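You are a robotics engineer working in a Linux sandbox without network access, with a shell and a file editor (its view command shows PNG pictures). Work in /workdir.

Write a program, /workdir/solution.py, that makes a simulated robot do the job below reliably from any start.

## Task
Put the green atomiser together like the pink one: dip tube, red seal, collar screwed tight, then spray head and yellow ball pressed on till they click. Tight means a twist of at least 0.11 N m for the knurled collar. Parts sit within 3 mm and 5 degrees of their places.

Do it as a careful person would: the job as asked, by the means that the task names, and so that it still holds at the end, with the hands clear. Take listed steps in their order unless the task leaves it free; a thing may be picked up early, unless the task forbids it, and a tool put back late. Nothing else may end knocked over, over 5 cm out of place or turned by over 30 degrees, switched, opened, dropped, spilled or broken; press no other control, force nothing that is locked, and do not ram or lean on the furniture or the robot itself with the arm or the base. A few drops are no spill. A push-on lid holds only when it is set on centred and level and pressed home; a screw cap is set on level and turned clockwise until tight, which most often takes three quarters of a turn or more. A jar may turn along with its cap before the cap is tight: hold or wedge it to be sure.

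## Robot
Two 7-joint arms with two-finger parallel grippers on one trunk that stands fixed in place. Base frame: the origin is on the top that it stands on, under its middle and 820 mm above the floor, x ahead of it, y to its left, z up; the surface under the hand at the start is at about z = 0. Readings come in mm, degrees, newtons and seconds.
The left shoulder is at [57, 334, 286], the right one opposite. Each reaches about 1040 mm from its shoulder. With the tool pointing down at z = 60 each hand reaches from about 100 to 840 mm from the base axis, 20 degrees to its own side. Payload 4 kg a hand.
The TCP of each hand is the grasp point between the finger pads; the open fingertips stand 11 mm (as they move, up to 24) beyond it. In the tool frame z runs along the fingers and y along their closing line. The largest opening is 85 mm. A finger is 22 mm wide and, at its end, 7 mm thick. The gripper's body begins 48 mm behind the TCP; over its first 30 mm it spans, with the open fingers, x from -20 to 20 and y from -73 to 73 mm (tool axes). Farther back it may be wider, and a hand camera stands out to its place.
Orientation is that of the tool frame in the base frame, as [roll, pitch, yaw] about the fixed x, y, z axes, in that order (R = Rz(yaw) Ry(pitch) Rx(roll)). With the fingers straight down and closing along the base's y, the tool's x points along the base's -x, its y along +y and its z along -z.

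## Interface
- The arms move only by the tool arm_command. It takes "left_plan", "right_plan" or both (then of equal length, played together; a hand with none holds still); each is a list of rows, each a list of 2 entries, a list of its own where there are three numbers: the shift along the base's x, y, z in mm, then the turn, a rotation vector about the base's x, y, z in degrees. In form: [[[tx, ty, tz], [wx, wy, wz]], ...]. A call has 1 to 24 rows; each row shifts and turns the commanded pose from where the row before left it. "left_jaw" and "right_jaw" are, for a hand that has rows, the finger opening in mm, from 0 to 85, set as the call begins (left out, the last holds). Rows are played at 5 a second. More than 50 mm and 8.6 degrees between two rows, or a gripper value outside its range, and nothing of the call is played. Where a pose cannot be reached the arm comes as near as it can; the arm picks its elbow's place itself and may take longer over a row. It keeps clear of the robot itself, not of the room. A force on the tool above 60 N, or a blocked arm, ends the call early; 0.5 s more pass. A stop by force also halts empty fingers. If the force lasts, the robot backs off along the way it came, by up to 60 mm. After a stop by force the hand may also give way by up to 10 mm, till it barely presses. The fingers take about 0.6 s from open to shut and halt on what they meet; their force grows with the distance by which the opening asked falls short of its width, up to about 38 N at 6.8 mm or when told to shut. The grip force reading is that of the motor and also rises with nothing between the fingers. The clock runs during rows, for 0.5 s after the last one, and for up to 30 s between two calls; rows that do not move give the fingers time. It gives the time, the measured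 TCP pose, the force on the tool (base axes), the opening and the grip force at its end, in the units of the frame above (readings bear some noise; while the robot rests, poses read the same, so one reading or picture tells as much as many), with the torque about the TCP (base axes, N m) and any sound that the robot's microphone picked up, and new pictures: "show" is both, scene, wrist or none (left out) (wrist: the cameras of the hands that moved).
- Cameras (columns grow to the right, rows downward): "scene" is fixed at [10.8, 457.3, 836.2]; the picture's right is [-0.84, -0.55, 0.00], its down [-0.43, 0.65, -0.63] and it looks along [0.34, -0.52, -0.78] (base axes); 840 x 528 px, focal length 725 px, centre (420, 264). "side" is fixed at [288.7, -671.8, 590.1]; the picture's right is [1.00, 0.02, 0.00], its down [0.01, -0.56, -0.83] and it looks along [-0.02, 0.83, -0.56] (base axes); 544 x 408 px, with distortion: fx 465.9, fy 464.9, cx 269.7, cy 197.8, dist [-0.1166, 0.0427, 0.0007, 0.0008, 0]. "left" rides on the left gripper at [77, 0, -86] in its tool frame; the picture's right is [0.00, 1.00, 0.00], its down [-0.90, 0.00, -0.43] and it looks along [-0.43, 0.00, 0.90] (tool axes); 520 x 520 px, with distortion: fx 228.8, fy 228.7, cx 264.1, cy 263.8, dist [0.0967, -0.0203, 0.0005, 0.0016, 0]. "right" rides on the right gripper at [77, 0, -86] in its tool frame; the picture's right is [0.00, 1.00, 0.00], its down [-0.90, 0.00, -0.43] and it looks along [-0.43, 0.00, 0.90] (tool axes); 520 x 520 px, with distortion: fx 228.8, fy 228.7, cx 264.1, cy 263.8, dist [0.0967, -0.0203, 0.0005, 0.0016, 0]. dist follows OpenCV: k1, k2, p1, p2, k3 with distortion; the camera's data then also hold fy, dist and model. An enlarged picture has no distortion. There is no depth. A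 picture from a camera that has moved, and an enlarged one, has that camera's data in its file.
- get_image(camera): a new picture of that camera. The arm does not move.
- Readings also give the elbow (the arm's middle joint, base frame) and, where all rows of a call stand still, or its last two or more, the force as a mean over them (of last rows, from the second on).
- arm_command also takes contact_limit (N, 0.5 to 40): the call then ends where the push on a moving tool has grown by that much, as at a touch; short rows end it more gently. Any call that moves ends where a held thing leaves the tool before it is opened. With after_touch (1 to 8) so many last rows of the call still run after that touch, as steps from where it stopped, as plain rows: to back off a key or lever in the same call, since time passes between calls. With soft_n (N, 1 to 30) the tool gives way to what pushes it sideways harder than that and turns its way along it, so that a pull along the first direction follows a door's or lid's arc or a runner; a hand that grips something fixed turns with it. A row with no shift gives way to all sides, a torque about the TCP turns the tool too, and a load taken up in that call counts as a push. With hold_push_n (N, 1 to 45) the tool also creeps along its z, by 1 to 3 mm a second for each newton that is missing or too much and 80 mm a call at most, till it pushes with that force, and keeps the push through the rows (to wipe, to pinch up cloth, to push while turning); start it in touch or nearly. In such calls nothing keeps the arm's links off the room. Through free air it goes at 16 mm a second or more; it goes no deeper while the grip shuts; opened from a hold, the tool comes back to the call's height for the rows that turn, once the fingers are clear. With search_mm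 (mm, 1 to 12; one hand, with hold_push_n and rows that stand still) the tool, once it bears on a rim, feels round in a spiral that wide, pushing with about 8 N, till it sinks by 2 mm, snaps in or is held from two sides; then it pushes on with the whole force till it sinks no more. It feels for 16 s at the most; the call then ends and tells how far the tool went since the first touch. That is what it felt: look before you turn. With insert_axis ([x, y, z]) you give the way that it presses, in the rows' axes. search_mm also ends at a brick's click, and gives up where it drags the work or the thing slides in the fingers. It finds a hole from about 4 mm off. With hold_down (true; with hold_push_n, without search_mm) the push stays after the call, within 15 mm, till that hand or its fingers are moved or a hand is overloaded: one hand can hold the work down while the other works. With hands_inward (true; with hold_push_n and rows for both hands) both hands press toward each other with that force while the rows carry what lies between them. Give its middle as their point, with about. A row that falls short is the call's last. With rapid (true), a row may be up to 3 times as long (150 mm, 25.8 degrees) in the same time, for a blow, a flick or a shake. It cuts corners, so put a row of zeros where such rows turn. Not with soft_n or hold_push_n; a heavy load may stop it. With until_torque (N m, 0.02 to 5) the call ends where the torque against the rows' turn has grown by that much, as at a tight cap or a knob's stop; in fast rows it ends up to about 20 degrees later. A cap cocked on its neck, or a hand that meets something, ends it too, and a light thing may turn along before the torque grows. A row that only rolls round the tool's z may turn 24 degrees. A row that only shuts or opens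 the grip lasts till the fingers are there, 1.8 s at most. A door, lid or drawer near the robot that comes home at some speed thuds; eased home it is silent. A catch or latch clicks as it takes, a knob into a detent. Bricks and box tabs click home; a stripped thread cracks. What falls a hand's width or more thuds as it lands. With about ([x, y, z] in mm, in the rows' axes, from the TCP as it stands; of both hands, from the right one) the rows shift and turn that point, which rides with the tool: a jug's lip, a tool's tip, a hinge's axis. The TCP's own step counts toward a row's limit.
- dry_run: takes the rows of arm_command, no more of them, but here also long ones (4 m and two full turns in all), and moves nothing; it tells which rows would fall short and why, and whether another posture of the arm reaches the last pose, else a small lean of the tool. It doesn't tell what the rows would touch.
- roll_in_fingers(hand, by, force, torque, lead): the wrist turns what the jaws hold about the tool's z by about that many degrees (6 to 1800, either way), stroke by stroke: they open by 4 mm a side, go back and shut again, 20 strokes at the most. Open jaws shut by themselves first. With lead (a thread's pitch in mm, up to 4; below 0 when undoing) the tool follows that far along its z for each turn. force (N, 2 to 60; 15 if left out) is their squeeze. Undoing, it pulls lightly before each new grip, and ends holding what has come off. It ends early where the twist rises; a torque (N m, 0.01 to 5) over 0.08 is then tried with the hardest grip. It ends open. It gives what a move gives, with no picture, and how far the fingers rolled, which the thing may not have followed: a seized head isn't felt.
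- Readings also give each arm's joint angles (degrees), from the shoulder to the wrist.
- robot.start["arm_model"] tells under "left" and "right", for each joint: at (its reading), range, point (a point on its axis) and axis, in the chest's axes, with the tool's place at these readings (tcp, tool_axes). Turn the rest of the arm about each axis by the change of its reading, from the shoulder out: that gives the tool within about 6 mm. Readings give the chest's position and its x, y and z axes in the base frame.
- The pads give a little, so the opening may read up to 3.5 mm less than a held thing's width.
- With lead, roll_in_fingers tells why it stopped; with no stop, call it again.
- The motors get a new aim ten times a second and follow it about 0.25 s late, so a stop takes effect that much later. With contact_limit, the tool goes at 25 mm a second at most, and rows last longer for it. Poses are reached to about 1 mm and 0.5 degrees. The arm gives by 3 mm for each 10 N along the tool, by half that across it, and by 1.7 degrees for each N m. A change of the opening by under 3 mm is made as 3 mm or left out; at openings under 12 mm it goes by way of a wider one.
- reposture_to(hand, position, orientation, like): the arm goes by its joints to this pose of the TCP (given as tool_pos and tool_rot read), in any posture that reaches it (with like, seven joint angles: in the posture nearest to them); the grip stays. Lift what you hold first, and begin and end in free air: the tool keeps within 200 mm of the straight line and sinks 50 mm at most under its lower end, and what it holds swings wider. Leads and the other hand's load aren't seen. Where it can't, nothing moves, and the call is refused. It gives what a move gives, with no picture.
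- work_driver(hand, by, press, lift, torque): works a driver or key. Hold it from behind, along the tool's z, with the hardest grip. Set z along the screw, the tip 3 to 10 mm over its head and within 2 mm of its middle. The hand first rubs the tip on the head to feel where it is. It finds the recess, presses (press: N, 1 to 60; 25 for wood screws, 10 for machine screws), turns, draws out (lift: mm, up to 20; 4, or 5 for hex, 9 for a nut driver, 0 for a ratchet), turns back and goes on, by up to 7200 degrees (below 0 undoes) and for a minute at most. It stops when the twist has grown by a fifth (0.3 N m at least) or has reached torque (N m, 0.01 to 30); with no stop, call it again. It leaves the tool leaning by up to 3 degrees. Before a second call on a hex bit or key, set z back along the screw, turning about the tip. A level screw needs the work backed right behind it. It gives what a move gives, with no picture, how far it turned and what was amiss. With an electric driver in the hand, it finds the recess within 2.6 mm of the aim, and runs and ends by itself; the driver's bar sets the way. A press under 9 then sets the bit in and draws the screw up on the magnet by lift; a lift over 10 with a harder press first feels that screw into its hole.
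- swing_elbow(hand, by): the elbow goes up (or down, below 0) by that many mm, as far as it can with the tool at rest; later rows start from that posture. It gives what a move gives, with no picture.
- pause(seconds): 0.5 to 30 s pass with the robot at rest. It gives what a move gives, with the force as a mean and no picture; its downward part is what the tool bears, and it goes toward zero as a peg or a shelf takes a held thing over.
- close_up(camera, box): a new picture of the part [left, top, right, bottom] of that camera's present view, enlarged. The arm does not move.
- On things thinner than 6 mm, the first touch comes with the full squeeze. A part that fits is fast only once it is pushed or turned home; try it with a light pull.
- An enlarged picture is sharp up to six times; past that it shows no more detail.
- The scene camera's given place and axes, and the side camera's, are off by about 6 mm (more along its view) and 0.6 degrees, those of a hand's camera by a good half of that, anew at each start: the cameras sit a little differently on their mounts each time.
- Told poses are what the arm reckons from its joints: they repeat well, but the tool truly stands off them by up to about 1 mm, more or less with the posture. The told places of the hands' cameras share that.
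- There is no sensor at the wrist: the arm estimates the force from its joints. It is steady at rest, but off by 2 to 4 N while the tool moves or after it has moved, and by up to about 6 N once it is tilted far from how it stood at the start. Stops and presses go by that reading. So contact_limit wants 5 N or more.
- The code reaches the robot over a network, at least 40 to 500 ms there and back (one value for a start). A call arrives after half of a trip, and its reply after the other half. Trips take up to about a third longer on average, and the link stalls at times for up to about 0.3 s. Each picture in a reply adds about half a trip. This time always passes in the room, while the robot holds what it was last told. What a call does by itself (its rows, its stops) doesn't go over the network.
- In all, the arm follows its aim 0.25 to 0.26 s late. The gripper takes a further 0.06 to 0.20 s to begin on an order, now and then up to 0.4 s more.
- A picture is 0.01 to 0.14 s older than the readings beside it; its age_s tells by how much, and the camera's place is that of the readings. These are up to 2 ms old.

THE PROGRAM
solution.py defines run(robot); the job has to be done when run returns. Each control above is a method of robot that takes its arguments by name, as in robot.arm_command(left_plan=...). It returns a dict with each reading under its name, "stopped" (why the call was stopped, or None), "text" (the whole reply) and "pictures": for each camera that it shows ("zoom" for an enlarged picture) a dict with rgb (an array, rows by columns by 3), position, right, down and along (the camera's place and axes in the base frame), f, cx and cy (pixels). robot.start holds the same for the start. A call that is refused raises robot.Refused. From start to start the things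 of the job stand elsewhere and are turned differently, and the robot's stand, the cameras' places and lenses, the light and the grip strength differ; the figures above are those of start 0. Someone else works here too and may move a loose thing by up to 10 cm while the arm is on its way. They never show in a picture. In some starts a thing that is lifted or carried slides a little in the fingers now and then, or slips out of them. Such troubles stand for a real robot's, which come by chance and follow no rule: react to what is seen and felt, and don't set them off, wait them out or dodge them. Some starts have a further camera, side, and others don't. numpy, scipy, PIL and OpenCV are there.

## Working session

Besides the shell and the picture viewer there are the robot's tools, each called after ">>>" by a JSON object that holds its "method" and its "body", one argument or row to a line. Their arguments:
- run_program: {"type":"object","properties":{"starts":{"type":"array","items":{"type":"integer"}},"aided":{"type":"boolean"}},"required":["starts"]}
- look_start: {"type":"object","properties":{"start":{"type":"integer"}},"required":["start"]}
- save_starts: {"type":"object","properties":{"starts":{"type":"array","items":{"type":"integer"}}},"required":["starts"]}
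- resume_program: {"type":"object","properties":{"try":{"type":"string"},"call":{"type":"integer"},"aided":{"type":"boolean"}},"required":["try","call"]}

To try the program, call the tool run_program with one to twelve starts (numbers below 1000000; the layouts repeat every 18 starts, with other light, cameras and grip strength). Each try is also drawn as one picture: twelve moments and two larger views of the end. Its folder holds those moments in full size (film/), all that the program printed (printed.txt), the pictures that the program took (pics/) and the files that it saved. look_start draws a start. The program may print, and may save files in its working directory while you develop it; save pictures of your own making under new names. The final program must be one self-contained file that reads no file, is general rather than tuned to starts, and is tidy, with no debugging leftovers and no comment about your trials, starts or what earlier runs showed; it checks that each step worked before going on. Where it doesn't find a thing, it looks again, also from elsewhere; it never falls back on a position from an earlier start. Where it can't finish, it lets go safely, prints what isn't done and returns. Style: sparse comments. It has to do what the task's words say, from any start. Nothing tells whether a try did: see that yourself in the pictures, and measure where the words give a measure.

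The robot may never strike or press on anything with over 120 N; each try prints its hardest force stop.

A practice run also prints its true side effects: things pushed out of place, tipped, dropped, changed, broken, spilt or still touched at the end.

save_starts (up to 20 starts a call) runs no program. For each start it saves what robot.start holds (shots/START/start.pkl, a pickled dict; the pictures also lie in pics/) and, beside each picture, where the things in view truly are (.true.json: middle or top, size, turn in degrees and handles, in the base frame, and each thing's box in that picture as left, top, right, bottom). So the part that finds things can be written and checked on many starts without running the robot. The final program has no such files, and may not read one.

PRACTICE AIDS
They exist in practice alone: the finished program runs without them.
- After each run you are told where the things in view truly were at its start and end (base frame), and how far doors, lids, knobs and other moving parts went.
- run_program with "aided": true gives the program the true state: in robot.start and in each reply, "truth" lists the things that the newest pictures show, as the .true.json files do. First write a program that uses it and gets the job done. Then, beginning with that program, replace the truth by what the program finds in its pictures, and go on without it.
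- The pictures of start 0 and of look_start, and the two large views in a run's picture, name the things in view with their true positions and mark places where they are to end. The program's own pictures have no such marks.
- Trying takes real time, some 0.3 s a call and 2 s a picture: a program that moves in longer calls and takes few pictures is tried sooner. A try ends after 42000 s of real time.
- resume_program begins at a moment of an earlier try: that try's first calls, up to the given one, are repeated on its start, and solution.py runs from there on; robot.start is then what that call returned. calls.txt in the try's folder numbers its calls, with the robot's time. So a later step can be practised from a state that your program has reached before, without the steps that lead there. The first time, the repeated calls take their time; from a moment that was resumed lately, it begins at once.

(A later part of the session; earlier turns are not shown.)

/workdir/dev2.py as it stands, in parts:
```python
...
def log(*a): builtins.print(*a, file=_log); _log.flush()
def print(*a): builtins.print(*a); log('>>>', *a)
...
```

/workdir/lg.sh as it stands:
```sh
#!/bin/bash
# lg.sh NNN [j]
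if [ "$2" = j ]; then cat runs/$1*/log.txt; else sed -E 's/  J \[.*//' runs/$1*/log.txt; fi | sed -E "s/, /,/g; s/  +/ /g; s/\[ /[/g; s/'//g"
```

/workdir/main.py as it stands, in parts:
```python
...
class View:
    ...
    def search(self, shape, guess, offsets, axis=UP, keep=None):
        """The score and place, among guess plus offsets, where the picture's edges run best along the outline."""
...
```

>>> {"method": "run_program", "body": {
  "starts": [2,15,40,41,42,43,45,46]
}}

```text
start 2: the program ran to its end; ended at 344 s after 199 calls; force stops 0; side effects: none; picture: runs/019_start2/film.png
truly, at the start (base frame, mm): dip tube middle [310.0, 241.0, 56.0], turned -77.0 degrees; neck seal middle [269.0, 309.0, 26.0], turned -77.0 degrees; knurled collar middle [192.0, 266.0, 21.0], turned -77.0 degrees; spray head middle [313.0, -71.0, 26.0], turned -77.0 degrees; squeeze ball middle [286.0, -152.0, 36.0], turned -77.0 degrees; roller heater plug middle [542.0, 565.0, 260.0], turned -77.0 degrees; wax warmer plug middle [593.0, 341.0, 260.0], turned -77.0 degrees; hair dryer plug middle [524.0, 643.0, 260.0], turned -77.0 degrees; roller heater lid middle [426.0, 473.0, 102.0], turned to -0.0 degrees (shut 0.0, open 95.0); make-up lamp switch middle [657.0, 58.0, 375.0], turned to 50.0 degrees (shut 0.0, open 50.0); nail lamp button middle [554.0, -1.0, 109.0], slid to -0.0 (shut 0.0, open 3.0); wax warmer cord middle [576.0, 349.0, 83.0]; roller heater cord middle [525.0, 571.0, 82.0]; green atomiser bottle middle [305.0, 15.0, 49.0], turned -77.0 degrees; nail lamp plug middle [637.0, 146.0, 260.0], turned -77.0 degrees; ring box middle [619.0, -85.0, 497.0], turned -76.0 degrees
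truly, at the end (base frame, mm): dip tube middle [305.0, 14.0, 72.0], turned -78.0 degrees; neck seal middle [305.0, 14.0, 90.0], turned -107.0 degrees; knurled collar middle [305.0, 14.0, 86.0], turned -142.0 degrees; spray head middle [302.0, 13.0, 118.0], turned -77.0 degrees; squeeze ball middle [307.0, 13.0, 148.0], turned -77.0 degrees; roller heater lid middle [426.0, 473.0, 102.0], turned to -0.0 degrees (shut 0.0, open 95.0); roller heater plug middle [542.0, 565.0, 260.0], turned -77.0 degrees; lavender oil bottle pump middle [499.0, -464.0, 157.0], slid to -0.0 (shut 0.0, open 14.0); hair dryer plug middle [524.0, 643.0, 260.0], turned -77.0 degrees; ultrasonic cleaner lid middle [354.0, 708.0, 99.0], turned to -0.0 degrees (shut 0.0, open 100.0); hair dryer switch middle [248.0, 482.0, 48.0], turned to -0.0 degrees (shut 0.0, open 50.0); hot roller middle [243.0, 539.0, 30.0], turned 103.0 degrees; hair dryer cord middle [441.0, 626.0, 56.0]; cleaner start button middle [295.0, 643.0, 25.0], slid to -0.0 (shut 0.0, open 3.0); roller heater cord middle [525.0, 571.0, 82.0]; roller heater middle [427.0, 473.0, 35.0], turned -77.0 degrees
truly, parts that move: roller heater lid turns from 0 (shut) to 95 (open) degrees: -0 at the start, -0 to -0 on the way, -0 at the end; make-up lamp switch turns from 0 (shut) to 50 (open) degrees: 50 at the start, 50 to 50 on the way, 50 at the end; nail lamp button slides from 0 (shut) to 3 (open) mm: -0 at the start, -0 to -0 on the way, -0 at the end; hair dryer switch turns from 0 (shut) to 50 (open) degrees: -0 at the start, -0 to -0 on the way, -0 at the end; ultrasonic cleaner lid turns from 0 (shut) to 100 (open) degrees: -0 at the start, -0 to -0 on the way, -0 at the end; cleaner start button slides from 0 (shut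) to 3 (open) mm: -0 at the start, -0 to -0 on the way, -0 at the end; lavender oil bottle pump slides from 0 (shut) to 14 (open) mm: -0 at the start, -0 to -0 on the way, -0 at the end; wax heat dial turns from 0 (shut) to 140 (open) degrees: 0 at the start, 0 to 0 on the way, 0 at the end
The atomiser is put together.

start 15: the program ran to its end; ended at 374 s after 213 calls; force stops 0; side effects: none; picture: runs/019_start15/film.png
truly, at the start (base frame, mm): dip tube middle [381.0, 83.0, 56.0], turned -100.0 degrees; neck seal middle [369.0, 161.0, 26.0], turned -100.0 degrees; knurled collar middle [281.0, 151.0, 21.0], turned -100.0 degrees; spray head middle [264.0, -206.0, 26.0], turned -100.0 degrees; squeeze ball middle [208.0, -271.0, 36.0], turned -100.0 degrees; ring box middle [541.0, -337.0, 497.0], turned -98.0 degrees; ring box lid middle [540.0, -337.0, 519.0], turned to -0.0 degrees (shut 0.0, open 115.0); wax warmer plug middle [680.0, 66.0, 260.0], turned -100.0 degrees; toothbrush charger plug middle [611.0, -328.0, 260.0], turned -100.0 degrees; wax heat dial middle [443.0, 47.0, 40.0], turned to 0.0 degrees (shut 0.0, open 140.0); wax warmer middle [530.0, 32.0, 38.0], turned -100.0 degrees; roller heater lid middle [578.0, 252.0, 102.0], turned to -0.0 degrees (shut 0.0, open 95.0); nail lamp button middle [513.0, -234.0, 109.0], slid to -0.0 (shut 0.0, open 3.0); curling wand plug middle [596.0, -416.0, 260.0], turned -100.0 degrees; roller heater switch middle [496.0, 190.0, 28.0], turned to -0.0 degrees (shut 0.0, open 50.0); nail lamp plug middle [646.0, -131.0, 260.0], turned -100.0 degrees
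truly, at the end (base frame, mm): dip tube middle [289.0, -124.0, 72.0], turned -104.0 degrees; neck seal middle [289.0, -123.0, 90.0], turned -105.0 degrees; knurled collar middle [289.0, -125.0, 86.0], turned -126.0 degrees; spray head middle [286.0, -124.0, 118.0], turned -100.0 degrees; squeeze ball middle [291.0, -125.0, 147.0], turned -50.0 degrees; lavender oil bottle pump middle [284.0, -641.0, 157.0], slid to -0.0 (shut 0.0, open 14.0); oil diffuser lid middle [425.0, -650.0, 108.0], turned to -0.0 degrees (shut 0.0, open 100.0); lavender oil bottle middle [290.0, -642.0, 67.0], turned -100.0 degrees; oil diffuser plug middle [561.0, -613.0, 260.0], turned -100.0 degrees; battery charger plug middle [585.0, -480.0, 260.0], turned -100.0 degrees; diffuser button middle [354.0, -638.0, 21.0], slid to -0.0 (shut 0.0, open 3.0); sprung minus contact middle [428.0, -489.0, 24.0], slid to -0.0 (shut 0.0, open 4.0); rechargeable cell middle [307.0, -458.0, 8.0], turned -80.0 degrees; curling wand switch middle [204.0, -439.0, 44.0], turned to -0.0 degrees (shut 0.0, open 50.0); oil diffuser middle [422.0, -650.0, 45.0], turned -100.0 degrees; battery charger middle [441.0, -491.0, 14.0], turned -100.0 degrees
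truly, parts that move: ring box lid turns from 0 (shut) to 115 (open) degrees: -0 at the start, -0 to -0 on the way, -0 at the end; wax heat dial turns from 0 (shut) to 140 (open) degrees: 0 at the start, 0 to 0 on the way, 0 at the end; roller heater lid turns from 0 (shut) to 95 (open) degrees: -0 at the start, -0 to -0 on the way, -0 at the end; nail lamp button slides from 0 (shut) to 3 (open) mm: -0 at the start, -0 to -0 on the way, -0 at the end; roller heater switch turns from 0 (shut) to 50 (open) degrees: -0 at the start, -0 to -0 on the way, -0 at the end; hair dryer switch turns from 0 (shut) to 50 (open) degrees: -0 at the start, -0 to -0 on the way, -0 at the end; cleaner start button slides from 0 (shut) to 3 (open) mm: -0 at the start, -0 to -0 on the way, -0 at the end; ultrasonic cleaner lid turns from 0 (shut) to 100 (open) degrees: -0 at the start, -0 to -0 on the way, -0 at the end
The atomiser is put together.

start 40: the program ran to its end; ended at 78 s after 42 calls; force stops 0; side effects: none; picture: runs/019_start40/film.png
truly, at the start (base frame, mm): dip tube middle [325.0, 194.0, 56.0], turned -83.0 degrees; neck seal middle [291.0, 266.0, 26.0], turned -83.0 degrees; knurled collar middle [209.0, 230.0, 21.0], turned -83.0 degrees; spray head middle [297.0, -116.0, 26.0], turned -83.0 degrees; squeeze ball middle [263.0, -195.0, 36.0], turned -83.0 degrees; wax warmer plug middle [616.0, 266.0, 260.0], turned -83.0 degrees; ring box middle [601.0, -160.0, 497.0], turned -81.0 degrees; ring box lid middle [600.0, -160.0, 519.0], turned to -0.0 degrees (shut 0.0, open 115.0); roller heater lid middle [463.0, 413.0, 102.0], turned to -0.0 degrees (shut 0.0, open 95.0); finished pink atomiser middle [367.0, -178.0, 92.0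], turned -83.0 degrees; make-up lamp switch middle [652.0, -21.0, 375.0], turned to 50.0 degrees (shut 0.0, open 50.0); nail lamp button middle [545.0, -70.0, 109.0], slid to -0.0 (shut 0.0, open 3.0); wax heat dial middle [395.0, 178.0, 40.0], turned to 0.0 degrees (shut 0.0, open 140.0); toothbrush charger plug middle [666.0, -130.0, 260.0], turned -83.0 degrees; perfume bottle middle [606.0, -256.0, 517.0], turned -90.0 degrees; nail lamp plug middle [641.0, 68.0, 260.0], turned -83.0 degrees
truly, at the end (base frame, mm): dip tube middle [325.0, 194.0, 56.0], turned -83.0 degrees; neck seal middle [291.0, 266.0, 26.0], turned -83.0 degrees; knurled collar middle [209.0, 230.0, 21.0], turned -83.0 degrees; spray head middle [297.0, -116.0, 26.0], turned -83.0 degrees; squeeze ball middle [263.0, -195.0, 36.0], turned -83.0 degrees; lavender oil bottle pump middle [445.0, -526.0, 157.0], slid to -0.0 (shut 0.0, open 14.0); ultrasonic cleaner lid middle [414.0, 654.0, 99.0], turned to -0.0 degrees (shut 0.0, open 100.0); lavender oil bottle middle [451.0, -525.0, 67.0], turned -83.0 degrees; hot roller middle [287.0, 497.0, 30.0], turned 97.0 degrees; hair dryer switch middle [287.0, 440.0, 48.0], turned to -0.0 degrees (shut 0.0, open 50.0); roller heater lid middle [463.0, 413.0, 102.0], turned to -0.0 degrees (shut 0.0, open 95.0); hair dryer plug middle [577.0, 574.0, 260.0], turned -83.0 degrees; cleaner start button middle [349.0, 596.0, 25.0], slid to -0.0 (shut 0.0, open 3.0); roller heater plug middle [587.0, 495.0, 260.0], turned -83.0 degrees; hair dryer cord middle [493.0, 565.0, 56.0]; ultrasonic cleaner middle [410.0, 654.0, 48.0], turned -83.0 degrees
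truly, parts that move: ring box lid turns from 0 (shut) to 115 (open) degrees: -0 at the start, -0 to -0 on the way, -0 at the end; roller heater lid turns from 0 (shut) to 95 (open) degrees: -0 at the start, -0 to -0 on the way, -0 at the end; make-up lamp switch turns from 0 (shut) to 50 (open) degrees: 50 at the start, 50 to 50 on the way, 50 at the end; nail lamp button slides from 0 (shut) to 3 (open) mm: -0 at the start, -0 to -0 on the way, -0 at the end; wax heat dial turns from 0 (shut) to 140 (open) degrees: 0 at the start, 0 to 0 on the way, 0 at the end; ultrasonic cleaner lid turns from 0 (shut) to 100 (open) degrees: -0 at the start, -0 to -0 on the way, -0 at the end; hair dryer switch turns from 0 (shut) to 50 (open) degrees: -0 at the start, -0 to -0 on the way, -0 at the end; cleaner start button slides from 0 (shut) to 3 (open) mm: -0 at the start, -0 to -0 on the way, -0 at the end
Stopped: the bottle was not found. Not done: dip tube, seal, collar, spray head, ball.

start 41: the program ran to its end; ended at 91 s after 52 calls; force stops 0; side effects: none; picture: runs/019_start41/film.png
truly, at the start (base frame, mm): dip tube middle [297.0, 178.0, 56.0], turned -92.0 degrees; neck seal middle [275.0, 254.0, 26.0], turned -92.0 degrees; knurled collar middle [189.0, 232.0, 21.0], turned -92.0 degrees; spray head middle [219.0, -124.0, 26.0], turned -92.0 degrees; squeeze ball middle [172.0, -196.0, 36.0], turned -92.0 degrees; roller heater plug middle [605.0, 431.0, 260.0], turned -92.0 degrees; toothbrush charger plug middle [580.0, -198.0, 260.0], turned -92.0 degrees; nail lamp plug middle [588.0, 1.0, 260.0], turned -92.0 degrees; ring box middle [512.0, -217.0, 497.0], turned -91.0 degrees; nail lamp button middle [471.0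, -119.0, 109.0], slid to -0.0 (shut 0.0, open 3.0); curling wand plug middle [577.0, -288.0, 260.0], turned -92.0 degrees; ring box lid middle [511.0, -217.0, 519.0], turned to -0.0 degrees (shut 0.0, open 115.0); roller heater lid middle [469.0, 371.0, 102.0], turned to -0.0 degrees (shut 0.0, open 95.0); wax warmer plug middle [596.0, 201.0, 260.0], turned -92.0 degrees; perfume bottle middle [578.0, -198.0, 516.0], turned -93.0 degrees; perfume bottle middle [579.0, -246.0, 519.0], turned -93.0 degrees
truly, at the end (base frame, mm): dip tube middle [297.0, 178.0, 56.0], turned -92.0 degrees; neck seal middle [275.0, 254.0, 26.0], turned -92.0 degrees; knurled collar middle [189.0, 232.0, 21.0], turned -92.0 degrees; spray head middle [219.0, -124.0, 26.0], turned -92.0 degrees; squeeze ball middle [172.0, -196.0, 36.0], turned -92.0 degrees; lavender oil bottle pump middle [297.0, -553.0, 157.0], slid to -0.0 (shut 0.0, open 14.0); oil diffuser lid middle [438.0, -543.0, 108.0], turned to -0.0 degrees (shut 0.0, open 100.0); lavender oil bottle middle [303.0, -553.0, 67.0], turned -92.0 degrees; ultrasonic cleaner lid middle [461.0, 617.0, 99.0], turned to -0.0 degrees (shut 0.0, open 100.0); oil diffuser plug middle [569.0, -488.0, 260.0], turned -92.0 degrees; hot roller middle [309.0, 483.0, 30.0], turned 88.0 degrees; diffuser button middle [367.0, -540.0, 21.0], slid to -0.0 (shut 0.0, open 3.0); hair dryer switch middle [300.0, 426.0, 48.0], turned to -0.0 degrees (shut 0.0, open 50.0); cleaner start button middle [387.0, 570.0, 25.0], slid to -0.0 (shut 0.0, open 3.0); oil diffuser middle [436.0, -543.0, 45.0], turned -92.0 degrees; roller heater lid middle [469.0, 371.0, 102.0], turned to -0.0 degrees (shut 0.0, open 95.0)
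truly, parts that move: nail lamp button slides from 0 (shut) to 3 (open) mm: -0 at the start, -0 to -0 on the way, -0 at the end; ring box lid turns from 0 (shut) to 115 (open) degrees: -0 at the start, -0 to -0 on the way, -0 at the end; roller heater lid turns from 0 (shut) to 95 (open) degrees: -0 at the start, -0 to -0 on the way, -0 at the end; ultrasonic cleaner lid turns from 0 (shut) to 100 (open) degrees: -0 at the start, -0 to -0 on the way, -0 at the end; hair dryer switch turns from 0 (shut) to 50 (open) degrees: -0 at the start, -0 to -0 on the way, -0 at the end; cleaner start button slides from 0 (shut) to 3 (open) mm: -0 at the start, -0 to -0 on the way, -0 at the end; oil diffuser lid turns from 0 (shut) to 100 (open) degrees: -0 at the start, -0 to -0 on the way, -0 at the end; wax heat dial turns from 0 (shut) to 140 (open) degrees: 0 at the start, 0 to 0 on the way, 0 at the end
the bottle is no longer where it was; trying again
the bottle is no longer where it was; trying again
Stopped: the bottle was not found. Not done: dip tube, seal, collar, spray head, ball.

start 42: the program ran to its end; ended at 342 s after 198 calls; force stops 0; side effects: none; picture: runs/019_start42/film.png
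truly, at the start (base frame, mm): dip tube middle [336.0, 196.0, 56.0], turned -87.0 degrees; neck seal middle [307.0, 270.0, 26.0], turned -87.0 degrees; knurled collar middle [223.0, 240.0, 21.0], turned -87.0 degrees; spray head middle [286.0, -112.0, 26.0], turned -87.0 degrees; squeeze ball middle [246.0, -188.0, 36.0], turned -87.0 degrees; wax warmer plug middle [631.0, 247.0, 260.0], turned -87.0 degrees; ring box middle [586.0, -177.0, 497.0], turned -85.0 degrees; roller heater plug middle [618.0, 477.0, 260.0], turned -87.0 degrees; make-up lamp switch middle [647.0, -42.0, 375.0], turned to 50.0 degrees (shut 0.0, open 50.0); ring box lid middle [585.0, -177.0, 519.0], turned to -0.0 degrees (shut 0.0, open 115.0); roller heater lid middle [489.0, 405.0, 102.0], turned to -0.0 degrees (shut 0.0, open 95.0); nail lamp plug middle [642.0, 47.0, 260.0], turned -87.0 degrees; nail lamp button middle [536.0, -84.0, 109.0], slid to -0.0 (shut 0.0, open 3.0); toothbrush charger plug middle [653.0, -152.0, 260.0], turned -87.0 degrees; perfume bottle middle [651.0, -152.0, 516.0], turned -88.0 degrees; wax warmer cord middle [616.0, 257.0, 83.0]
truly, at the end (base frame, mm): dip tube middle [293.0, -27.0, 72.0], turned -87.0 degrees; neck seal middle [293.0, -27.0, 90.0], turned -87.0 degrees; knurled collar middle [293.0, -27.0, 86.0], turned -123.0 degrees; spray head middle [289.0, -27.0, 118.0], turned -87.0 degrees; squeeze ball middle [294.0, -27.0, 147.0], turned -88.0 degrees; lavender oil bottle pump middle [404.0, -531.0, 157.0], slid to -0.0 (shut 0.0, open 14.0); lavender oil bottle middle [410.0, -531.0, 67.0], turned -87.0 degrees; ultrasonic cleaner lid middle [457.0, 648.0, 99.0], turned to -0.0 degrees (shut 0.0, open 100.0); hair dryer switch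 middle [315.0, 443.0, 48.0], turned to -0.0 degrees (shut 0.0, open 50.0); hot roller middle [319.0, 501.0, 30.0], turned 93.0 degrees; cleaner start button middle [388.0, 594.0, 25.0], slid to -0.0 (shut 0.0, open 3.0); roller heater lid middle [489.0, 405.0, 102.0], turned to -0.0 degrees (shut 0.0, open 95.0); oil diffuser lid middle [544.0, -509.0, 108.0], turned to -0.0 degrees (shut 0.0, open 100.0); hair dryer middle [299.0, 409.0, 36.0], turned -87.0 degrees; hair dryer plug middle [614.0, 557.0, 260.0], turned -87.0 degrees; curling wand middle [291.0, -452.0, 18.0], turned -87.0 degrees
truly, parts that move: make-up lamp switch turns from 0 (shut) to 50 (open) degrees: 50 at the start, 50 to 50 on the way, 50 at the end; ring box lid turns from 0 (shut) to 115 (open) degrees: -0 at the start, -0 to -0 on the way, -0 at the end; roller heater lid turns from 0 (shut) to 95 (open) degrees: -0 at the start, -0 to -0 on the way, -0 at the end; nail lamp button slides from 0 (shut) to 3 (open) mm: -0 at the start, -0 to -0 on the way, -0 at the end; ultrasonic cleaner lid turns from 0 (shut) to 100 (open) degrees: -0 at the start, -0 to -0 on the way, -0 at the end; hair dryer switch turns from 0 (shut) to 50 (open) degrees: -0 at the start, -0 to -0 on the way, -0 at the end; cleaner start button slides from 0 (shut) to 3 (open) mm: -0 at the start, -0 to -0 on the way, -0 at the end; lavender oil bottle pump slides from 0 (shut) to 14 (open) mm: -0 at the start, -0 to -0 on the way, -0 at the end
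The atomiser is put together.

start 43: the program ran to its end; ended at 463 s after 287 calls; force stops 0; side effects: none; picture: runs/019_start43/film.png
truly, at the start (base frame, mm): dip tube middle [390.0, 101.0, 56.0], turned -102.0 degrees; neck seal middle [381.0, 180.0, 26.0], turned -102.0 degrees; knurled collar middle [293.0, 173.0, 21.0], turned -102.0 degrees; spray head middle [262.0, -183.0, 26.0], turned -102.0 degrees; squeeze ball middle [203.0, -246.0, 36.0], turned -102.0 degrees; nail lamp button middle [510.0, -221.0, 109.0], slid to -0.0 (shut 0.0, open 3.0); toothbrush charger plug middle [605.0, -318.0, 260.0], turned -102.0 degrees; nail lamp plug middle [647.0, -123.0, 260.0], turned -102.0 degrees; finished pink atomiser middle [307.0, -265.0, 92.0], turned -102.0 degrees; ring box middle [534.0, -324.0, 497.0], turned -101.0 degrees; nail lamp middle [502.0, -163.0, 53.0], turned -102.0 degrees; curling wand plug middle [586.0, -406.0, 260.0], turned -102.0 degrees; toothbrush charger cord middle [593.0, -302.0, 85.0]; green atomiser bottle middle [290.0, -103.0, 49.0], turned -102.0 degrees; battery charger plug middle [572.0, -470.0, 260.0], turned -102.0 degrees; curling wand cord middle [469.0, -388.0, 49.0]
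truly, at the end (base frame, mm): dip tube middle [291.0, -103.0, 72.0], turned -103.0 degrees; neck seal middle [291.0, -104.0, 90.0], turned -104.0 degrees; knurled collar middle [291.0, -104.0, 86.0], turned -119.0 degrees; spray head middle [288.0, -103.0, 118.0], turned -102.0 degrees; squeeze ball middle [294.0, -104.0, 147.0], turned -72.0 degrees; lavender oil bottle pump middle [266.0, -619.0, 157.0], slid to -0.0 (shut 0.0, open 14.0); oil diffuser lid middle [407.0, -634.0, 108.0], turned to -0.0 degrees (shut 0.0, open 100.0); oil diffuser plug middle [544.0, -602.0, 260.0], turned -102.0 degrees; lavender oil bottle middle [272.0, -620.0, 67.0], turned -102.0 degrees; battery charger plug middle [572.0, -470.0, 260.0], turned -102.0 degrees; diffuser button middle [336.0, -619.0, 21.0], slid to -0.0 (shut 0.0, open 3.0); sprung minus contact middle [416.0, -472.0, 24.0], slid to -0.0 (shut 0.0, open 4.0); oil diffuser middle [404.0, -633.0, 45.0], turned -102.0 degrees; oil diffuser cord middle [532.0, -588.0, 83.0]; rechargeable cell middle [296.0, -437.0, 8.0], turned -82.0 degrees; battery charger middle [428.0, -475.0, 14.0], turned -102.0 degrees
truly, parts that move: nail lamp button slides from 0 (shut) to 3 (open) mm: -0 at the start, -0 to -0 on the way, -0 at the end; hair dryer switch turns from 0 (shut) to 50 (open) degrees: -0 at the start, -0 to -0 on the way, -0 at the end; oil diffuser lid turns from 0 (shut) to 100 (open) degrees: -0 at the start, -0 to -0 on the way, -0 at the end; diffuser button slides from 0 (shut) to 3 (open) mm: -0 at the start, -0 to -0 on the way, -0 at the end; sprung minus contact slides from 0 (shut) to 4 (open) mm: -0 at the start, -0 to -0 on the way, -0 at the end; wax heat dial turns from 0 (shut) to 140 (open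) degrees: 0 at the start, 0 to 0 on the way, 0 at the end; cleaner start button slides from 0 (shut) to 3 (open) mm: -0 at the start, -0 to -0 on the way, -0 at the end; curling wand switch turns from 0 (shut) to 50 (open) degrees: -0 at the start, -0 to -0 on the way, -0 at the end
The atomiser is put together.

start 45: the program ran to its end; ended at 375 s after 229 calls; force stops 0; side effects: none; picture: runs/019_start45/film.png
truly, at the start (base frame, mm): dip tube middle [323.0, 238.0, 56.0], turned -78.0 degrees; neck seal middle [283.0, 307.0, 26.0], turned -78.0 degrees; knurled collar middle [205.0, 265.0, 21.0], turned -78.0 degrees; spray head middle [322.0, -74.0, 26.0], turned -78.0 degrees; squeeze ball middle [294.0, -155.0, 36.0], turned -78.0 degrees; roller heater lid middle [443.0, 468.0, 102.0], turned to -0.0 degrees (shut 0.0, open 95.0); wax warmer plug middle [607.0, 334.0, 260.0], turned -78.0 degrees; roller heater plug middle [559.0, 559.0, 260.0], turned -78.0 degrees; roller heater switch middle [390.0, 380.0, 28.0], turned to -0.0 degrees (shut 0.0, open 50.0); roller heater middle [443.0, 468.0, 35.0], turned -78.0 degrees; finished pink atomiser middle [396.0, -130.0, 92.0], turned -78.0 degrees; wax warmer cord middle [591.0, 342.0, 83.0]; wax heat dial middle [394.0, 228.0, 40.0], turned to 0.0 degrees (shut 0.0, open 140.0); hair dryer switch middle [265.0, 479.0, 48.0], turned to -0.0 degrees (shut 0.0, open 50.0); nail lamp button middle [564.0, -7.0, 109.0], slid to -0.0 (shut 0.0, open 3.0); wax warmer middle [480.0, 246.0, 38.0], turned -78.0 degrees
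truly, at the end (base frame, mm): dip tube middle [315.0, 11.0, 72.0], turned -78.0 degrees; neck seal middle [315.0, 11.0, 90.0], turned -78.0 degrees; knurled collar middle [315.0, 11.0, 86.0], turned -148.0 degrees; spray head middle [312.0, 10.0, 118.0], turned -78.0 degrees; squeeze ball middle [318.0, 10.0, 147.0], turned -79.0 degrees; roller heater lid middle [443.0, 468.0, 102.0], turned to -0.0 degrees (shut 0.0, open 95.0); lavender oil bottle pump middle [502.0, -470.0, 157.0], slid to -0.0 (shut 0.0, open 14.0); roller heater plug middle [559.0, 559.0, 260.0], turned -78.0 degrees; hair dryer plug middle [543.0, 637.0, 260.0], turned -78.0 degrees; ultrasonic cleaner lid middle [374.0, 704.0, 99.0], turned to -0.0 degrees (shut 0.0, open 100.0); hair dryer switch middle [265.0, 479.0, 48.0], turned to -0.0 degrees (shut 0.0, open 50.0); hot roller middle [260.0, 537.0, 30.0], turned 102.0 degrees; hair dryer cord middle [460.0, 621.0, 56.0]; cleaner start button middle [314.0, 640.0, 25.0], slid to -0.0 (shut 0.0, open 3.0); hair dryer middle [255.0, 444.0, 36.0], turned -78.0 degrees; roller heater middle [443.0, 468.0, 35.0], turned -78.0 degrees
truly, parts that move: roller heater lid turns from 0 (shut) to 95 (open) degrees: -0 at the start, -0 to -0 on the way, -0 at the end; roller heater switch turns from 0 (shut) to 50 (open) degrees: -0 at the start, -0 to -0 on the way, -0 at the end; wax heat dial turns from 0 (shut) to 140 (open) degrees: 0 at the start, 0 to 0 on the way, 0 at the end; hair dryer switch turns from 0 (shut) to 50 (open) degrees: -0 at the start, -0 to -0 on the way, -0 at the end; nail lamp button slides from 0 (shut) to 3 (open) mm: -0 at the start, -0 to -0 on the way, -0 at the end; ultrasonic cleaner lid turns from 0 (shut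) to 100 (open) degrees: -0 at the start, -0 to -0 on the way, -0 at the end; cleaner start button slides from 0 (shut) to 3 (open) mm: -0 at the start, -0 to -0 on the way, -0 at the end; curling wand switch turns from 0 (shut) to 50 (open) degrees: -0 at the start, -0 to -0 on the way, -0 at the end
The atomiser is put together.

start 46: the program ran to its end; ended at 86 s after 71 calls; force stops 0; side effects: none; picture: runs/019_start46/film.png
truly, at the start (base frame, mm): dip tube middle [375.0, 145.0, 56.0], turned -95.0 degrees; neck seal middle [356.0, 221.0, 26.0], turned -95.0 degrees; knurled collar middle [270.0, 203.0, 21.0], turned -95.0 degrees; spray head middle [285.0, -154.0, 26.0], turned -95.0 degrees; squeeze ball middle [235.0, -224.0, 36.0], turned -95.0 degrees; nail lamp button middle [536.0, -159.0, 109.0], slid to -0.0 (shut 0.0, open 3.0); toothbrush charger plug middle [642.0, -243.0, 260.0], turned -95.0 degrees; finished pink atomiser middle [340.0, -229.0, 92.0], turned -95.0 degrees; green atomiser bottle middle [303.0, -70.0, 49.0], turned -95.0 degrees; wax heat dial middle [440.0, 114.0, 40.0], turned to 0.0 degrees (shut 0.0, open 140.0); wax warmer plug middle [675.0, 155.0, 260.0], turned -95.0 degrees; nail lamp middle [521.0, -103.0, 53.0], turned -95.0 degrees; curling wand plug middle [635.0, -333.0, 260.0], turned -95.0 degrees; atomiser work board middle [303.0, 0.0, 35.0], turned -95.0 degrees; roller heater switch middle [480.0, 261.0, 28.0], turned to -0.0 degrees (shut 0.0, open 50.0); roller heater lid middle [555.0, 331.0, 102.0], turned to -0.0 degrees (shut 0.0, open 95.0)
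truly, at the end (base frame, mm): dip tube middle [375.0, 145.0, 56.0], turned -95.0 degrees; neck seal middle [356.0, 221.0, 26.0], turned -95.0 degrees; knurled collar middle [270.0, 203.0, 21.0], turned -95.0 degrees; spray head middle [285.0, -154.0, 26.0], turned -95.0 degrees; squeeze ball middle [235.0, -224.0, 36.0], turned -95.0 degrees; lavender oil bottle pump middle [345.0, -585.0, 157.0], slid to -0.0 (shut 0.0, open 14.0); lavender oil bottle middle [351.0, -586.0, 67.0], turned -95.0 degrees; oil diffuser lid middle [486.0, -582.0, 108.0], turned to -0.0 degrees (shut 0.0, open 100.0); hot roller middle [400.0, 449.0, 30.0], turned 85.0 degrees; diffuser button middle [415.0, -576.0, 21.0], slid to -0.0 (shut 0.0, open 3.0); hair dryer switch middle [388.0, 392.0, 48.0], turned to -0.0 degrees (shut 0.0, open 50.0); curling wand middle [243.0, -492.0, 18.0], turned -95.0 degrees; curling wand switch middle [246.0, -392.0, 44.0], turned to -0.0 degrees (shut 0.0, open 50.0); ultrasonic cleaner lid middle [557.0, 576.0, 99.0], turned to -0.0 degrees (shut 0.0, open 100.0); hair dryer middle [368.0, 361.0, 36.0], turned -95.0 degrees; cleaner start button middle [481.0, 532.0, 25.0], slid to -0.0 (shut 0.0, open 3.0)
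truly, parts that move: nail lamp button slides from 0 (shut) to 3 (open) mm: -0 at the start, -0 to -0 on the way, -0 at the end; wax heat dial turns from 0 (shut) to 140 (open) degrees: 0 at the start, 0 to 0 on the way, 0 at the end; roller heater switch turns from 0 (shut) to 50 (open) degrees: -0 at the start, -0 to -0 on the way, -0 at the end; roller heater lid turns from 0 (shut) to 95 (open) degrees: -0 at the start, -0 to -0 on the way, -0 at the end; hair dryer switch turns from 0 (shut) to 50 (open) degrees: -0 at the start, -0 to -0 on the way, -0 at the end; ultrasonic cleaner lid turns from 0 (shut) to 100 (open) degrees: -0 at the start, -0 to -0 on the way, -0 at the end; cleaner start button slides from 0 (shut) to 3 (open) mm: -0 at the start, -0 to -0 on the way, -0 at the end; lavender oil bottle pump slides from 0 (shut) to 14 (open) mm: -0 at the start, -0 to -0 on the way, -0 at the end
the bottle is no longer where it was; trying again
the bottle is no longer where it was; trying again
the bottle is no longer where it was; trying again
the bottle is no longer where it was; trying again
Stopped: too many tries. Not done: dip tube, seal, collar, spray head, ball.
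```

```bash
cd /workdir; for s in 40 41 46; do echo == $s; ./lg.sh 019_start$s | grep -E 'fit|spot|MOUNT|>>>' | cut -c1-110 | head -24; done
```

```text
== 40
 spot v1 bottle [(0.59,301,-31),(0.3,286,-11),(0.22,311,-8)]
 spot v2 bottle [(0.71,299,-29),(0.18,287,-51)]
 fit v3 bottle [300.33 -29.03 86.01] tool [-0.18 0.3 129.3 ] lean [-0.2 -0.1] sup 0.71 zs0
 fit v4 bottle [299.19 -29.5 90.05] tool [-12.58 0.33 100.39] lean [-0.2 0. ] sup 0.97 zs5
 fit v5 bottle [298.69 -28.99 89.89] tool [24.3 0.29 23.43] lean [-0.2 0. ] sup 0.84 zs5
 fit v6 bottle [296.32 -29.17 89.79] tool [23.7 4.53 23.62] lean [0. 0.2] sup 0.89 zs5
 fit v7 bottle [295.73 -31.66 89.93] tool [21.31 4.73 23.41] lean [-0.2 0.2] sup 0.92 zs5
 fit v8 bottle [296.78 -28.93 89.37] tool [-8.43 3.7 91.95] lean [-0.2 -0.2] sup 0.95 zs5
 MOUNT left [0.291,-2.556,3.447,-0.223,0.276,-0.094] [297.69,-30.91,86.0]
 spot v1 bottle [(0.59,301,-31),(0.3,286,-11),(0.22,311,-8)]
 spot v2 bottle [(0.71,299,-29),(0.18,287,-51)]
 fit v9 bottle [297.78 -31.15 86. ] tool [1.9 -0.9 129.89] lean [-0.3 -0.2] sup 0.38 zs0
 spot v10 bottle [(0.54,295,-26),(0.3,297,-51),(0.16,288,-2)]
 spot v11 bottle [(0.71,294,-29),(0.19,284,-52),(0.16,269,-32)]
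 fit v12 bottle [297.71 -30.29 86. ] tool [-3.23 -0.54 129.82] lean [-0.3 -0.2] sup 0.39 zs0
 fit v13 bottle [297.62 -30.19 86. ] tool [-0.34 21.16 129.53] lean [-0.3 -0.2] sup 0.39 zs0
 fit v14 bottle [293.98 -30.2 86. ] tool [-24.08 2.38 129.66] lean [-0.4 -0.3] sup 0.39 zs0
 spot v15 bottle [(0.77,297,-32),(0.16,273,-39),(0.15,282,-12)]
 spot v16 bottle [(0.86,293,-31)]
 fit v17 bottle [297.34 -30.37 86. ] tool [-3.36 0.48 129.82] lean [-0.3 -0.2] sup 0.39 zs0
>>> Stopped: the bottle was not found. Not done: dip tube,seal,collar,spray head,ball.
== 41
 spot v1 bottle [(0.59,237,-27),(0.16,234,-52),(0.16,230,-3)]
 spot v2 bottle [(0.83,234,-44),(0.16,246,-66)]
 fit v3 bottle [230.64 -42.37 86. ] tool [3.47 2.33 128.7 ] lean [-0. 0.] sup 0.57 zs0
 fit v4 bottle [233.74 -42.46 76.39] tool [-17.27 0.6 113.68] lean [0.1 0.1] sup 0.99 zs5
 fit v5 bottle [230.37 -42.07 84.25] tool [22.35 0.92 29.23] lean [0.2 0.1] sup 0.43 zs5
>>> the bottle is no longer where it was; trying again
 spot v6 bottle [(0.59,237,-27),(0.17,234,-52)]
 spot v7 bottle [(0.82,234,-44),(0.16,246,-66)]
 fit v8 bottle [231.37 -42.32 86. ] tool [2.36 1.59 128.19] lean [-0.1 -0.1] sup 0.43 zs0
 fit v9 bottle [231.49 -43.03 86. ] tool [14.18 23.39 129.05] lean [0.2 -0. ] sup 0.42 zs0
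 spot v10 bottle [(0.81,232,-40),(0.15,220,-62)]
 spot v11 bottle [(0.79,238,-42)]
 fit v12 bottle [230.43 -42.09 86. ] tool [1.99 -2.81 128.19] lean [-0.2 0. ] sup 0.57 zs0
 fit v13 bottle [233.71 -42.6 76.55] tool [-17.36 0.51 113.52] lean [0.1 0.1] sup 1.00 zs5
 fit v14 bottle [230.38 -42.07 84.36] tool [22.58 -0.08 28.32] lean [0.2 0.1] sup 0.41 zs5
>>> the bottle is no longer where it was; trying again
 spot v15 bottle [(0.59,237,-28),(0.15,230,-4)]
 spot v16 bottle [(0.82,234,-44),(0.16,246,-66)]
 fit v17 bottle [231.33 -42.17 86. ] tool [3.28 1.49 127.8 ] lean [-0. 0.1] sup 0.41 zs0
 fit v18 bottle [231.48 -42.73 86. ] tool [14.78 22.89 128.47] lean [0.1 0.1] sup 0.42 zs0
 fit v19 bottle [216.24 -24. 86. ] tool [14.35 -19.87 128.25] lean [-0.1 -0.2] sup 0.18 zs0
 spot v20 bottle [(0.8,232,-40)]
 spot v21 bottle [(0.79,238,-41)]
 fit v22 bottle [231.32 -42.24 86. ] tool [1.37 -2.87 127.5 ] lean [-0. 0.1] sup 0.43 zs0
== 46
 spot v1 bottle [(0.47,302,-51),(0.22,295,-27)]
 spot v2 bottle [(0.81,303,-71),(0.17,278,-69),(0.16,293,-48)]
 fit v3 bottle [303.06 -70.27 86. ] tool [-0.1 -0.39 128.7 ] lean [0.2 0.5] sup 0.98 zs0
 fit v4 bottle [302.36 -70.51 86.69] tool [-13.41 -1.03 103.46] lean [0.2 0.6] sup 0.99 zs5
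 fit v5 bottle [301.97 -70.63 86.56] tool [23.55 -0.46 25.91] lean [0.2 0.5] sup 0.94 zs5
 fit v6 bottle [302.64 -70.29 86.75] tool [22.65 0.84 26.19] lean [0.1 0.3] sup 0.93 zs5
 fit v7 bottle [302.74 -69.36 86.77] tool [21.19 -0.94 26.56] lean [0.1 0.5] sup 0.99 zs5
 fit v8 bottle [302.77 -69.69 86.98] tool [-10.68 1.13 93.69] lean [0.2 0.1] sup 0.98 zs5
 MOUNT left [-0.692,1.076,0.255,0.125,0.355,0.037] [302.04,-69.8,86.0]
 spot v1 bottle [(0.47,302,-51),(0.22,295,-27)]
 spot v2 bottle [(0.81,303,-71),(0.17,278,-69),(0.16,293,-48)]
 fit v9 bottle [302.94 -69.82 86. ] tool [1.92 1.3 128.7 ] lean [-0.2 0.3] sup 0.53 zs0
 fit v10 bottle [305.85 -69.29 78.67] tool [-15.98 -0.88 111.35] lean [-0.1 0.1] sup 0.98 zs5
 fit v11 bottle [301.91 -69.72 85.84] tool [23.96 -0.1 26.86] lean [0. 0.] sup 0.42 zs5
>>> the bottle is no longer where it was; trying again
 spot v12 bottle [(0.46,305,-52),(0.2,300,-24)]
 spot v13 bottle [(0.75,303,-71),(0.16,278,-70)]
 fit v14 bottle [302.93 -69.53 86. ] tool [0.82 1.57 129.7 ] lean [-0.2 0. ] sup 0.53 zs0
 fit v15 bottle [305.7 -69.61 78.54] tool [-15.66 -1.45 111.61] lean [-0.2 0.2] sup 0.99 zs5
 fit v16 bottle [301.96 -69.68 85.78] tool [24.82 -0.8 27.22] lean [0. 0.2] sup 0.44 zs5
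>>> the bottle is no longer where it was; trying again
 spot v17 bottle [(0.46,305,-52),(0.19,299,-23)]
 spot v18 bottle [(0.76,303,-71),(0.15,278,-69)]
 fit v19 bottle [303.04 -69.39 86. ] tool [0.79 1.5 129.5 ] lean [-0.1 -0. ] sup 0.48 zs0
```

```bash
cd /workdir && cat > lg2.py <<'E'
import sys,glob,re
# compact: fits, headers, notable lines
for a in sys.argv[1:]:
  for d in sorted(glob.glob(f'runs/{a}')):
    print('#####',d)
    n=0; last=''
    for l in open(d+'/log.txt'):
        l=re.sub(r'  J \[.*','',l.rstrip()); l=re.sub(r' +',' ',l).replace(', ',',').replace('[ ','[').replace("'",'')
        if l.startswith('#'):
            if re.search(r'TOUCH|heard|jaw: 0|reach|roll|stop|left the|slip',l):
                if n>1: print(f'  ..{n}')
                n=0; print(l[:170])
            else: n+=1
        elif 'spot' in l or 'zs15' in l or 'dry' in l and 'True' in l or ('bottle' in l and 'zs5' in l): pass
        else:
            if n>3: print(f'  ..{n}')
            n=0
            if 'fit' in l and 'HELD' not in l: l=re.sub(r'tool .* sup','sup',l)
            print(l)
E
python3 lg2.py 019_start43
```

```text
##### runs/019_start43
  ..7
 fit v3 bottle [288.93 -101.42 86. ] sup 0.98 zs0
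  ..5
 MOUNT left [-0.751,-1.71,-0.593,-0.02,-0.074,0.014] [290.08,-102.88,86.0]
 fit v9 bottle [288.12 -101.69 85.99] sup 0.98 zs0
  ..5
 MOUNT right [-0.941,-0.808,-1.81,-0.125,-0.078,-0.068] [290.1,-102.07,86.0]
== pick dip tube
 fit v15 dip tube [390.23 101.82 70. ] sup 0.84 zs0
 fit v16 dip tube [389.8 101.57 70. ] sup 0.77 zs0
  ..4
#47 69s r {jaw: 0.0} [389.8,101.6,98.6] y0 F [0,0,0] gap 11.5 
== set_on dip tube None
 fit v17 bottle [290.39 -102.09 86. ] sup 0.98 zs0
 fit v18 dip tube [290.74 -101.33 154.5 ] tool [-0.59 0.17 28.8 ] lean [0.6 -0. ] sup 0.75 HELD
  ..5
== drop_in dip tube
 fit v19 dip tube [290.16 -102.23 85.71] sup 0.70 zs3
== pick seal
 fit v20 seal [381.51 179.19 24. ] sup 0.97 zs0
 fit v21 seal [381.59 179.36 23.99] sup 0.98 zs0
#72 107s l {jaw: 0.0} [381.7,179.2,48.3] y0 F [0,1,0] gap 19.3 
== set_on seal None
 fit v22 dip tube [289.95 -103.26 86. ] sup 0.64 zs0
 fit v23 seal [290.69 -104.08 124.57] tool [-0.05 0.26 25.13] lean [0.9 -0. ] sup 0.88 HELD
  ..3
#82 120s l {cl: 7} [290.3,-104.2,126.3] y0 F [-1,2,0] gap 19.3 TOUCH 
== press_on seal
  ..14
 fit v24 seal [290.88 -103.92 87.64] sup 0.70 zs3
== pick collar
 fit v25 collar [292.61 173.8 11.99] sup 0.91 zs0
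 fit v26 collar [292.99 173.26 11.97] sup 0.89 zs0
  ..2
#109 155s r {jaw: 0.0} [292.6,173.6,39.2] y0 F [-1,0,-1] gap 29.1 
== set_on collar None
 fit v27 seal [290.63 -102.86 88. ] sup 0.79 zs0
 fit v28 collar [289.32 -101.74 125.77] tool [-0.86 -0.24 27.63] lean [0.4 0.2] sup 0.97 HELD
  ..4
#120 172s r {cl: 7} [289.7,-102.6,110.9] y0 F [0,-2,0] gap 29.1 TOUCH 
== screw_down collar
  ..4
#125 216s r roll {by: 500,force: 20,torque: 0.2,lead: 2} [290.1,-102.3,106.6] y-261 F [2,-1,2] gap 44.0 [fingers rolled: 500.0,strokes: 4] 
#126 259s r roll {by: 500,force: 20,torque: 0.2,lead: 2} [290.0,-102.3,104.5] y-312 F [-1,-2,0] gap 44.0 the twist at the wrist rose to the torque asked for [fingers roll
#127 270s r roll {by: 500,force: 20,torque: 0.2,lead: 2} [290.2,-102.1,104.6] y-318 F [-2,-2,-1] gap 44.5 the twist at the wrist rose to the torque asked for [fingers rol
 fit v29 collar [290.56 -101.85 77.28] sup 0.85 zs3
== pick spray head
 fit v30 spray head [265.55 -184.62 12. ] sup 0.87 zs0
 fit v31 spray head [265.2 -184.67 12. ] sup 0.87 zs0
  ..2
#143 299s l {jaw: 0.0} [265.4,-183.9,38.7] y-12 F [0,2,0] gap 17.9 
== set_on spray head -12.109881400507987
 fit v32 collar [290.47 -102.56 77.2 ] sup 0.82 zs0
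 fit v33 spray head [292.03 -102.07 125.75] tool [0.02 0.13 26.75] lean [0.3 -0.1] sup 0.91 HELD
  ..2
#152 311s l {cl: 7} [290.7,-102.6,137.6] y-12 F [0,2,0] gap 17.9 TOUCH 
== press_on spray head
  ..15
 fit v34 spray head [292.11 -103.88 109.31] sup 0.58 zs3
  ..7
#176 335s l {jaw: 0.0} [291.0,-103.5,158.8] y-12 F [-1,2,4] gap 0.0 
  ..8
#185 343s l [290.8,-104.6,155.0] y-12 tilt0.9,0.9 F [0,2,28] gap 0.0 [heard: snap] 
 fit v35 spray head [292.02 -103.64 106.33] sup 0.52 zs3
  ..4
#194 354s l {jaw: 0.0} [290.7,-103.6,155.5] y-12 F [-1,2,4] gap 0.0 
  ..17
 fit v36 spray head [291.84 -104.15 105.27] sup 0.56 zs3
== pick ball
 fit v37 ball [295.13 166.7 12. ] sup 0.13 zs0
  ..4
 fit v40 ball [203.16 -246.39 12. ] sup 1.00 zs0
 fit v41 ball [203.41 -246.44 12. ] sup 0.92 zs0
  ..3
#232 405s l {jaw: 0.0} [203.2,-246.8,54.3] y-30 F [1,2,1] gap 30.0 
== set_on ball None
 fit v42 spray head [292.38 -104.35 104. ] sup 0.55 zs0
 fit v43 ball [293.48 -106.43 144.44] tool [-1.98 -0.02 41.46] lean [6.2 -0.3] sup 0.96 HELD
  ..4
#243 418s l {cl: 7} [294.8,-104.2,173.9] y0 tilt0.6,-6.2 F [0,1,1] gap 31.6 TOUCH 
 fit v44 spray head [292.46 -104.06 104. ] sup 0.54 zs0
 fit v45 ball [292.81 -105.8 145.29] tool [-2.81 0.66 41.25] lean [6.1 -0.4] sup 0.92 HELD
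  ..3
#253 427s l {cl: 7} [294.7,-105.3,174.0] y0 tilt0.4,-6.2 F [0,1,0] gap 31.6 TOUCH 
 fit v46 spray head [292.04 -104.33 104. ] sup 0.52 zs0
 fit v47 ball [288.76 -106.33 144.83] tool [-1.88 0.23 40.91] lean [6.1 -0.6] sup 0.95 HELD
  ..3
#263 437s l {cl: 7} [293.3,-104.4,173.9] y0 tilt0.4,-6.1 F [0,2,0] gap 31.6 TOUCH 
 fit v48 spray head [292.42 -104.21 104. ] sup 0.54 zs0
 fit v49 ball [293.92 -106.35 144.86] tool [-1.85 -0.03 40.67] lean [6. -0.7] sup 0.95 HELD
  ..3
#273 446s l {cl: 7} [296.7,-104.3,167.1] y0 tilt0.6,-6.0 F [0,2,2] gap 31.6 TOUCH 
== press_on ball
  ..7
#281 454s l [296.9,-104.7,165.1] y0 tilt0.8,-5.7 F [0,7,27] gap 31.6 [heard: snap] 
 fit v50 ball [293.71 -104.8 125.03] sup 0.89 zs3
>>> The atomiser is put together.
```

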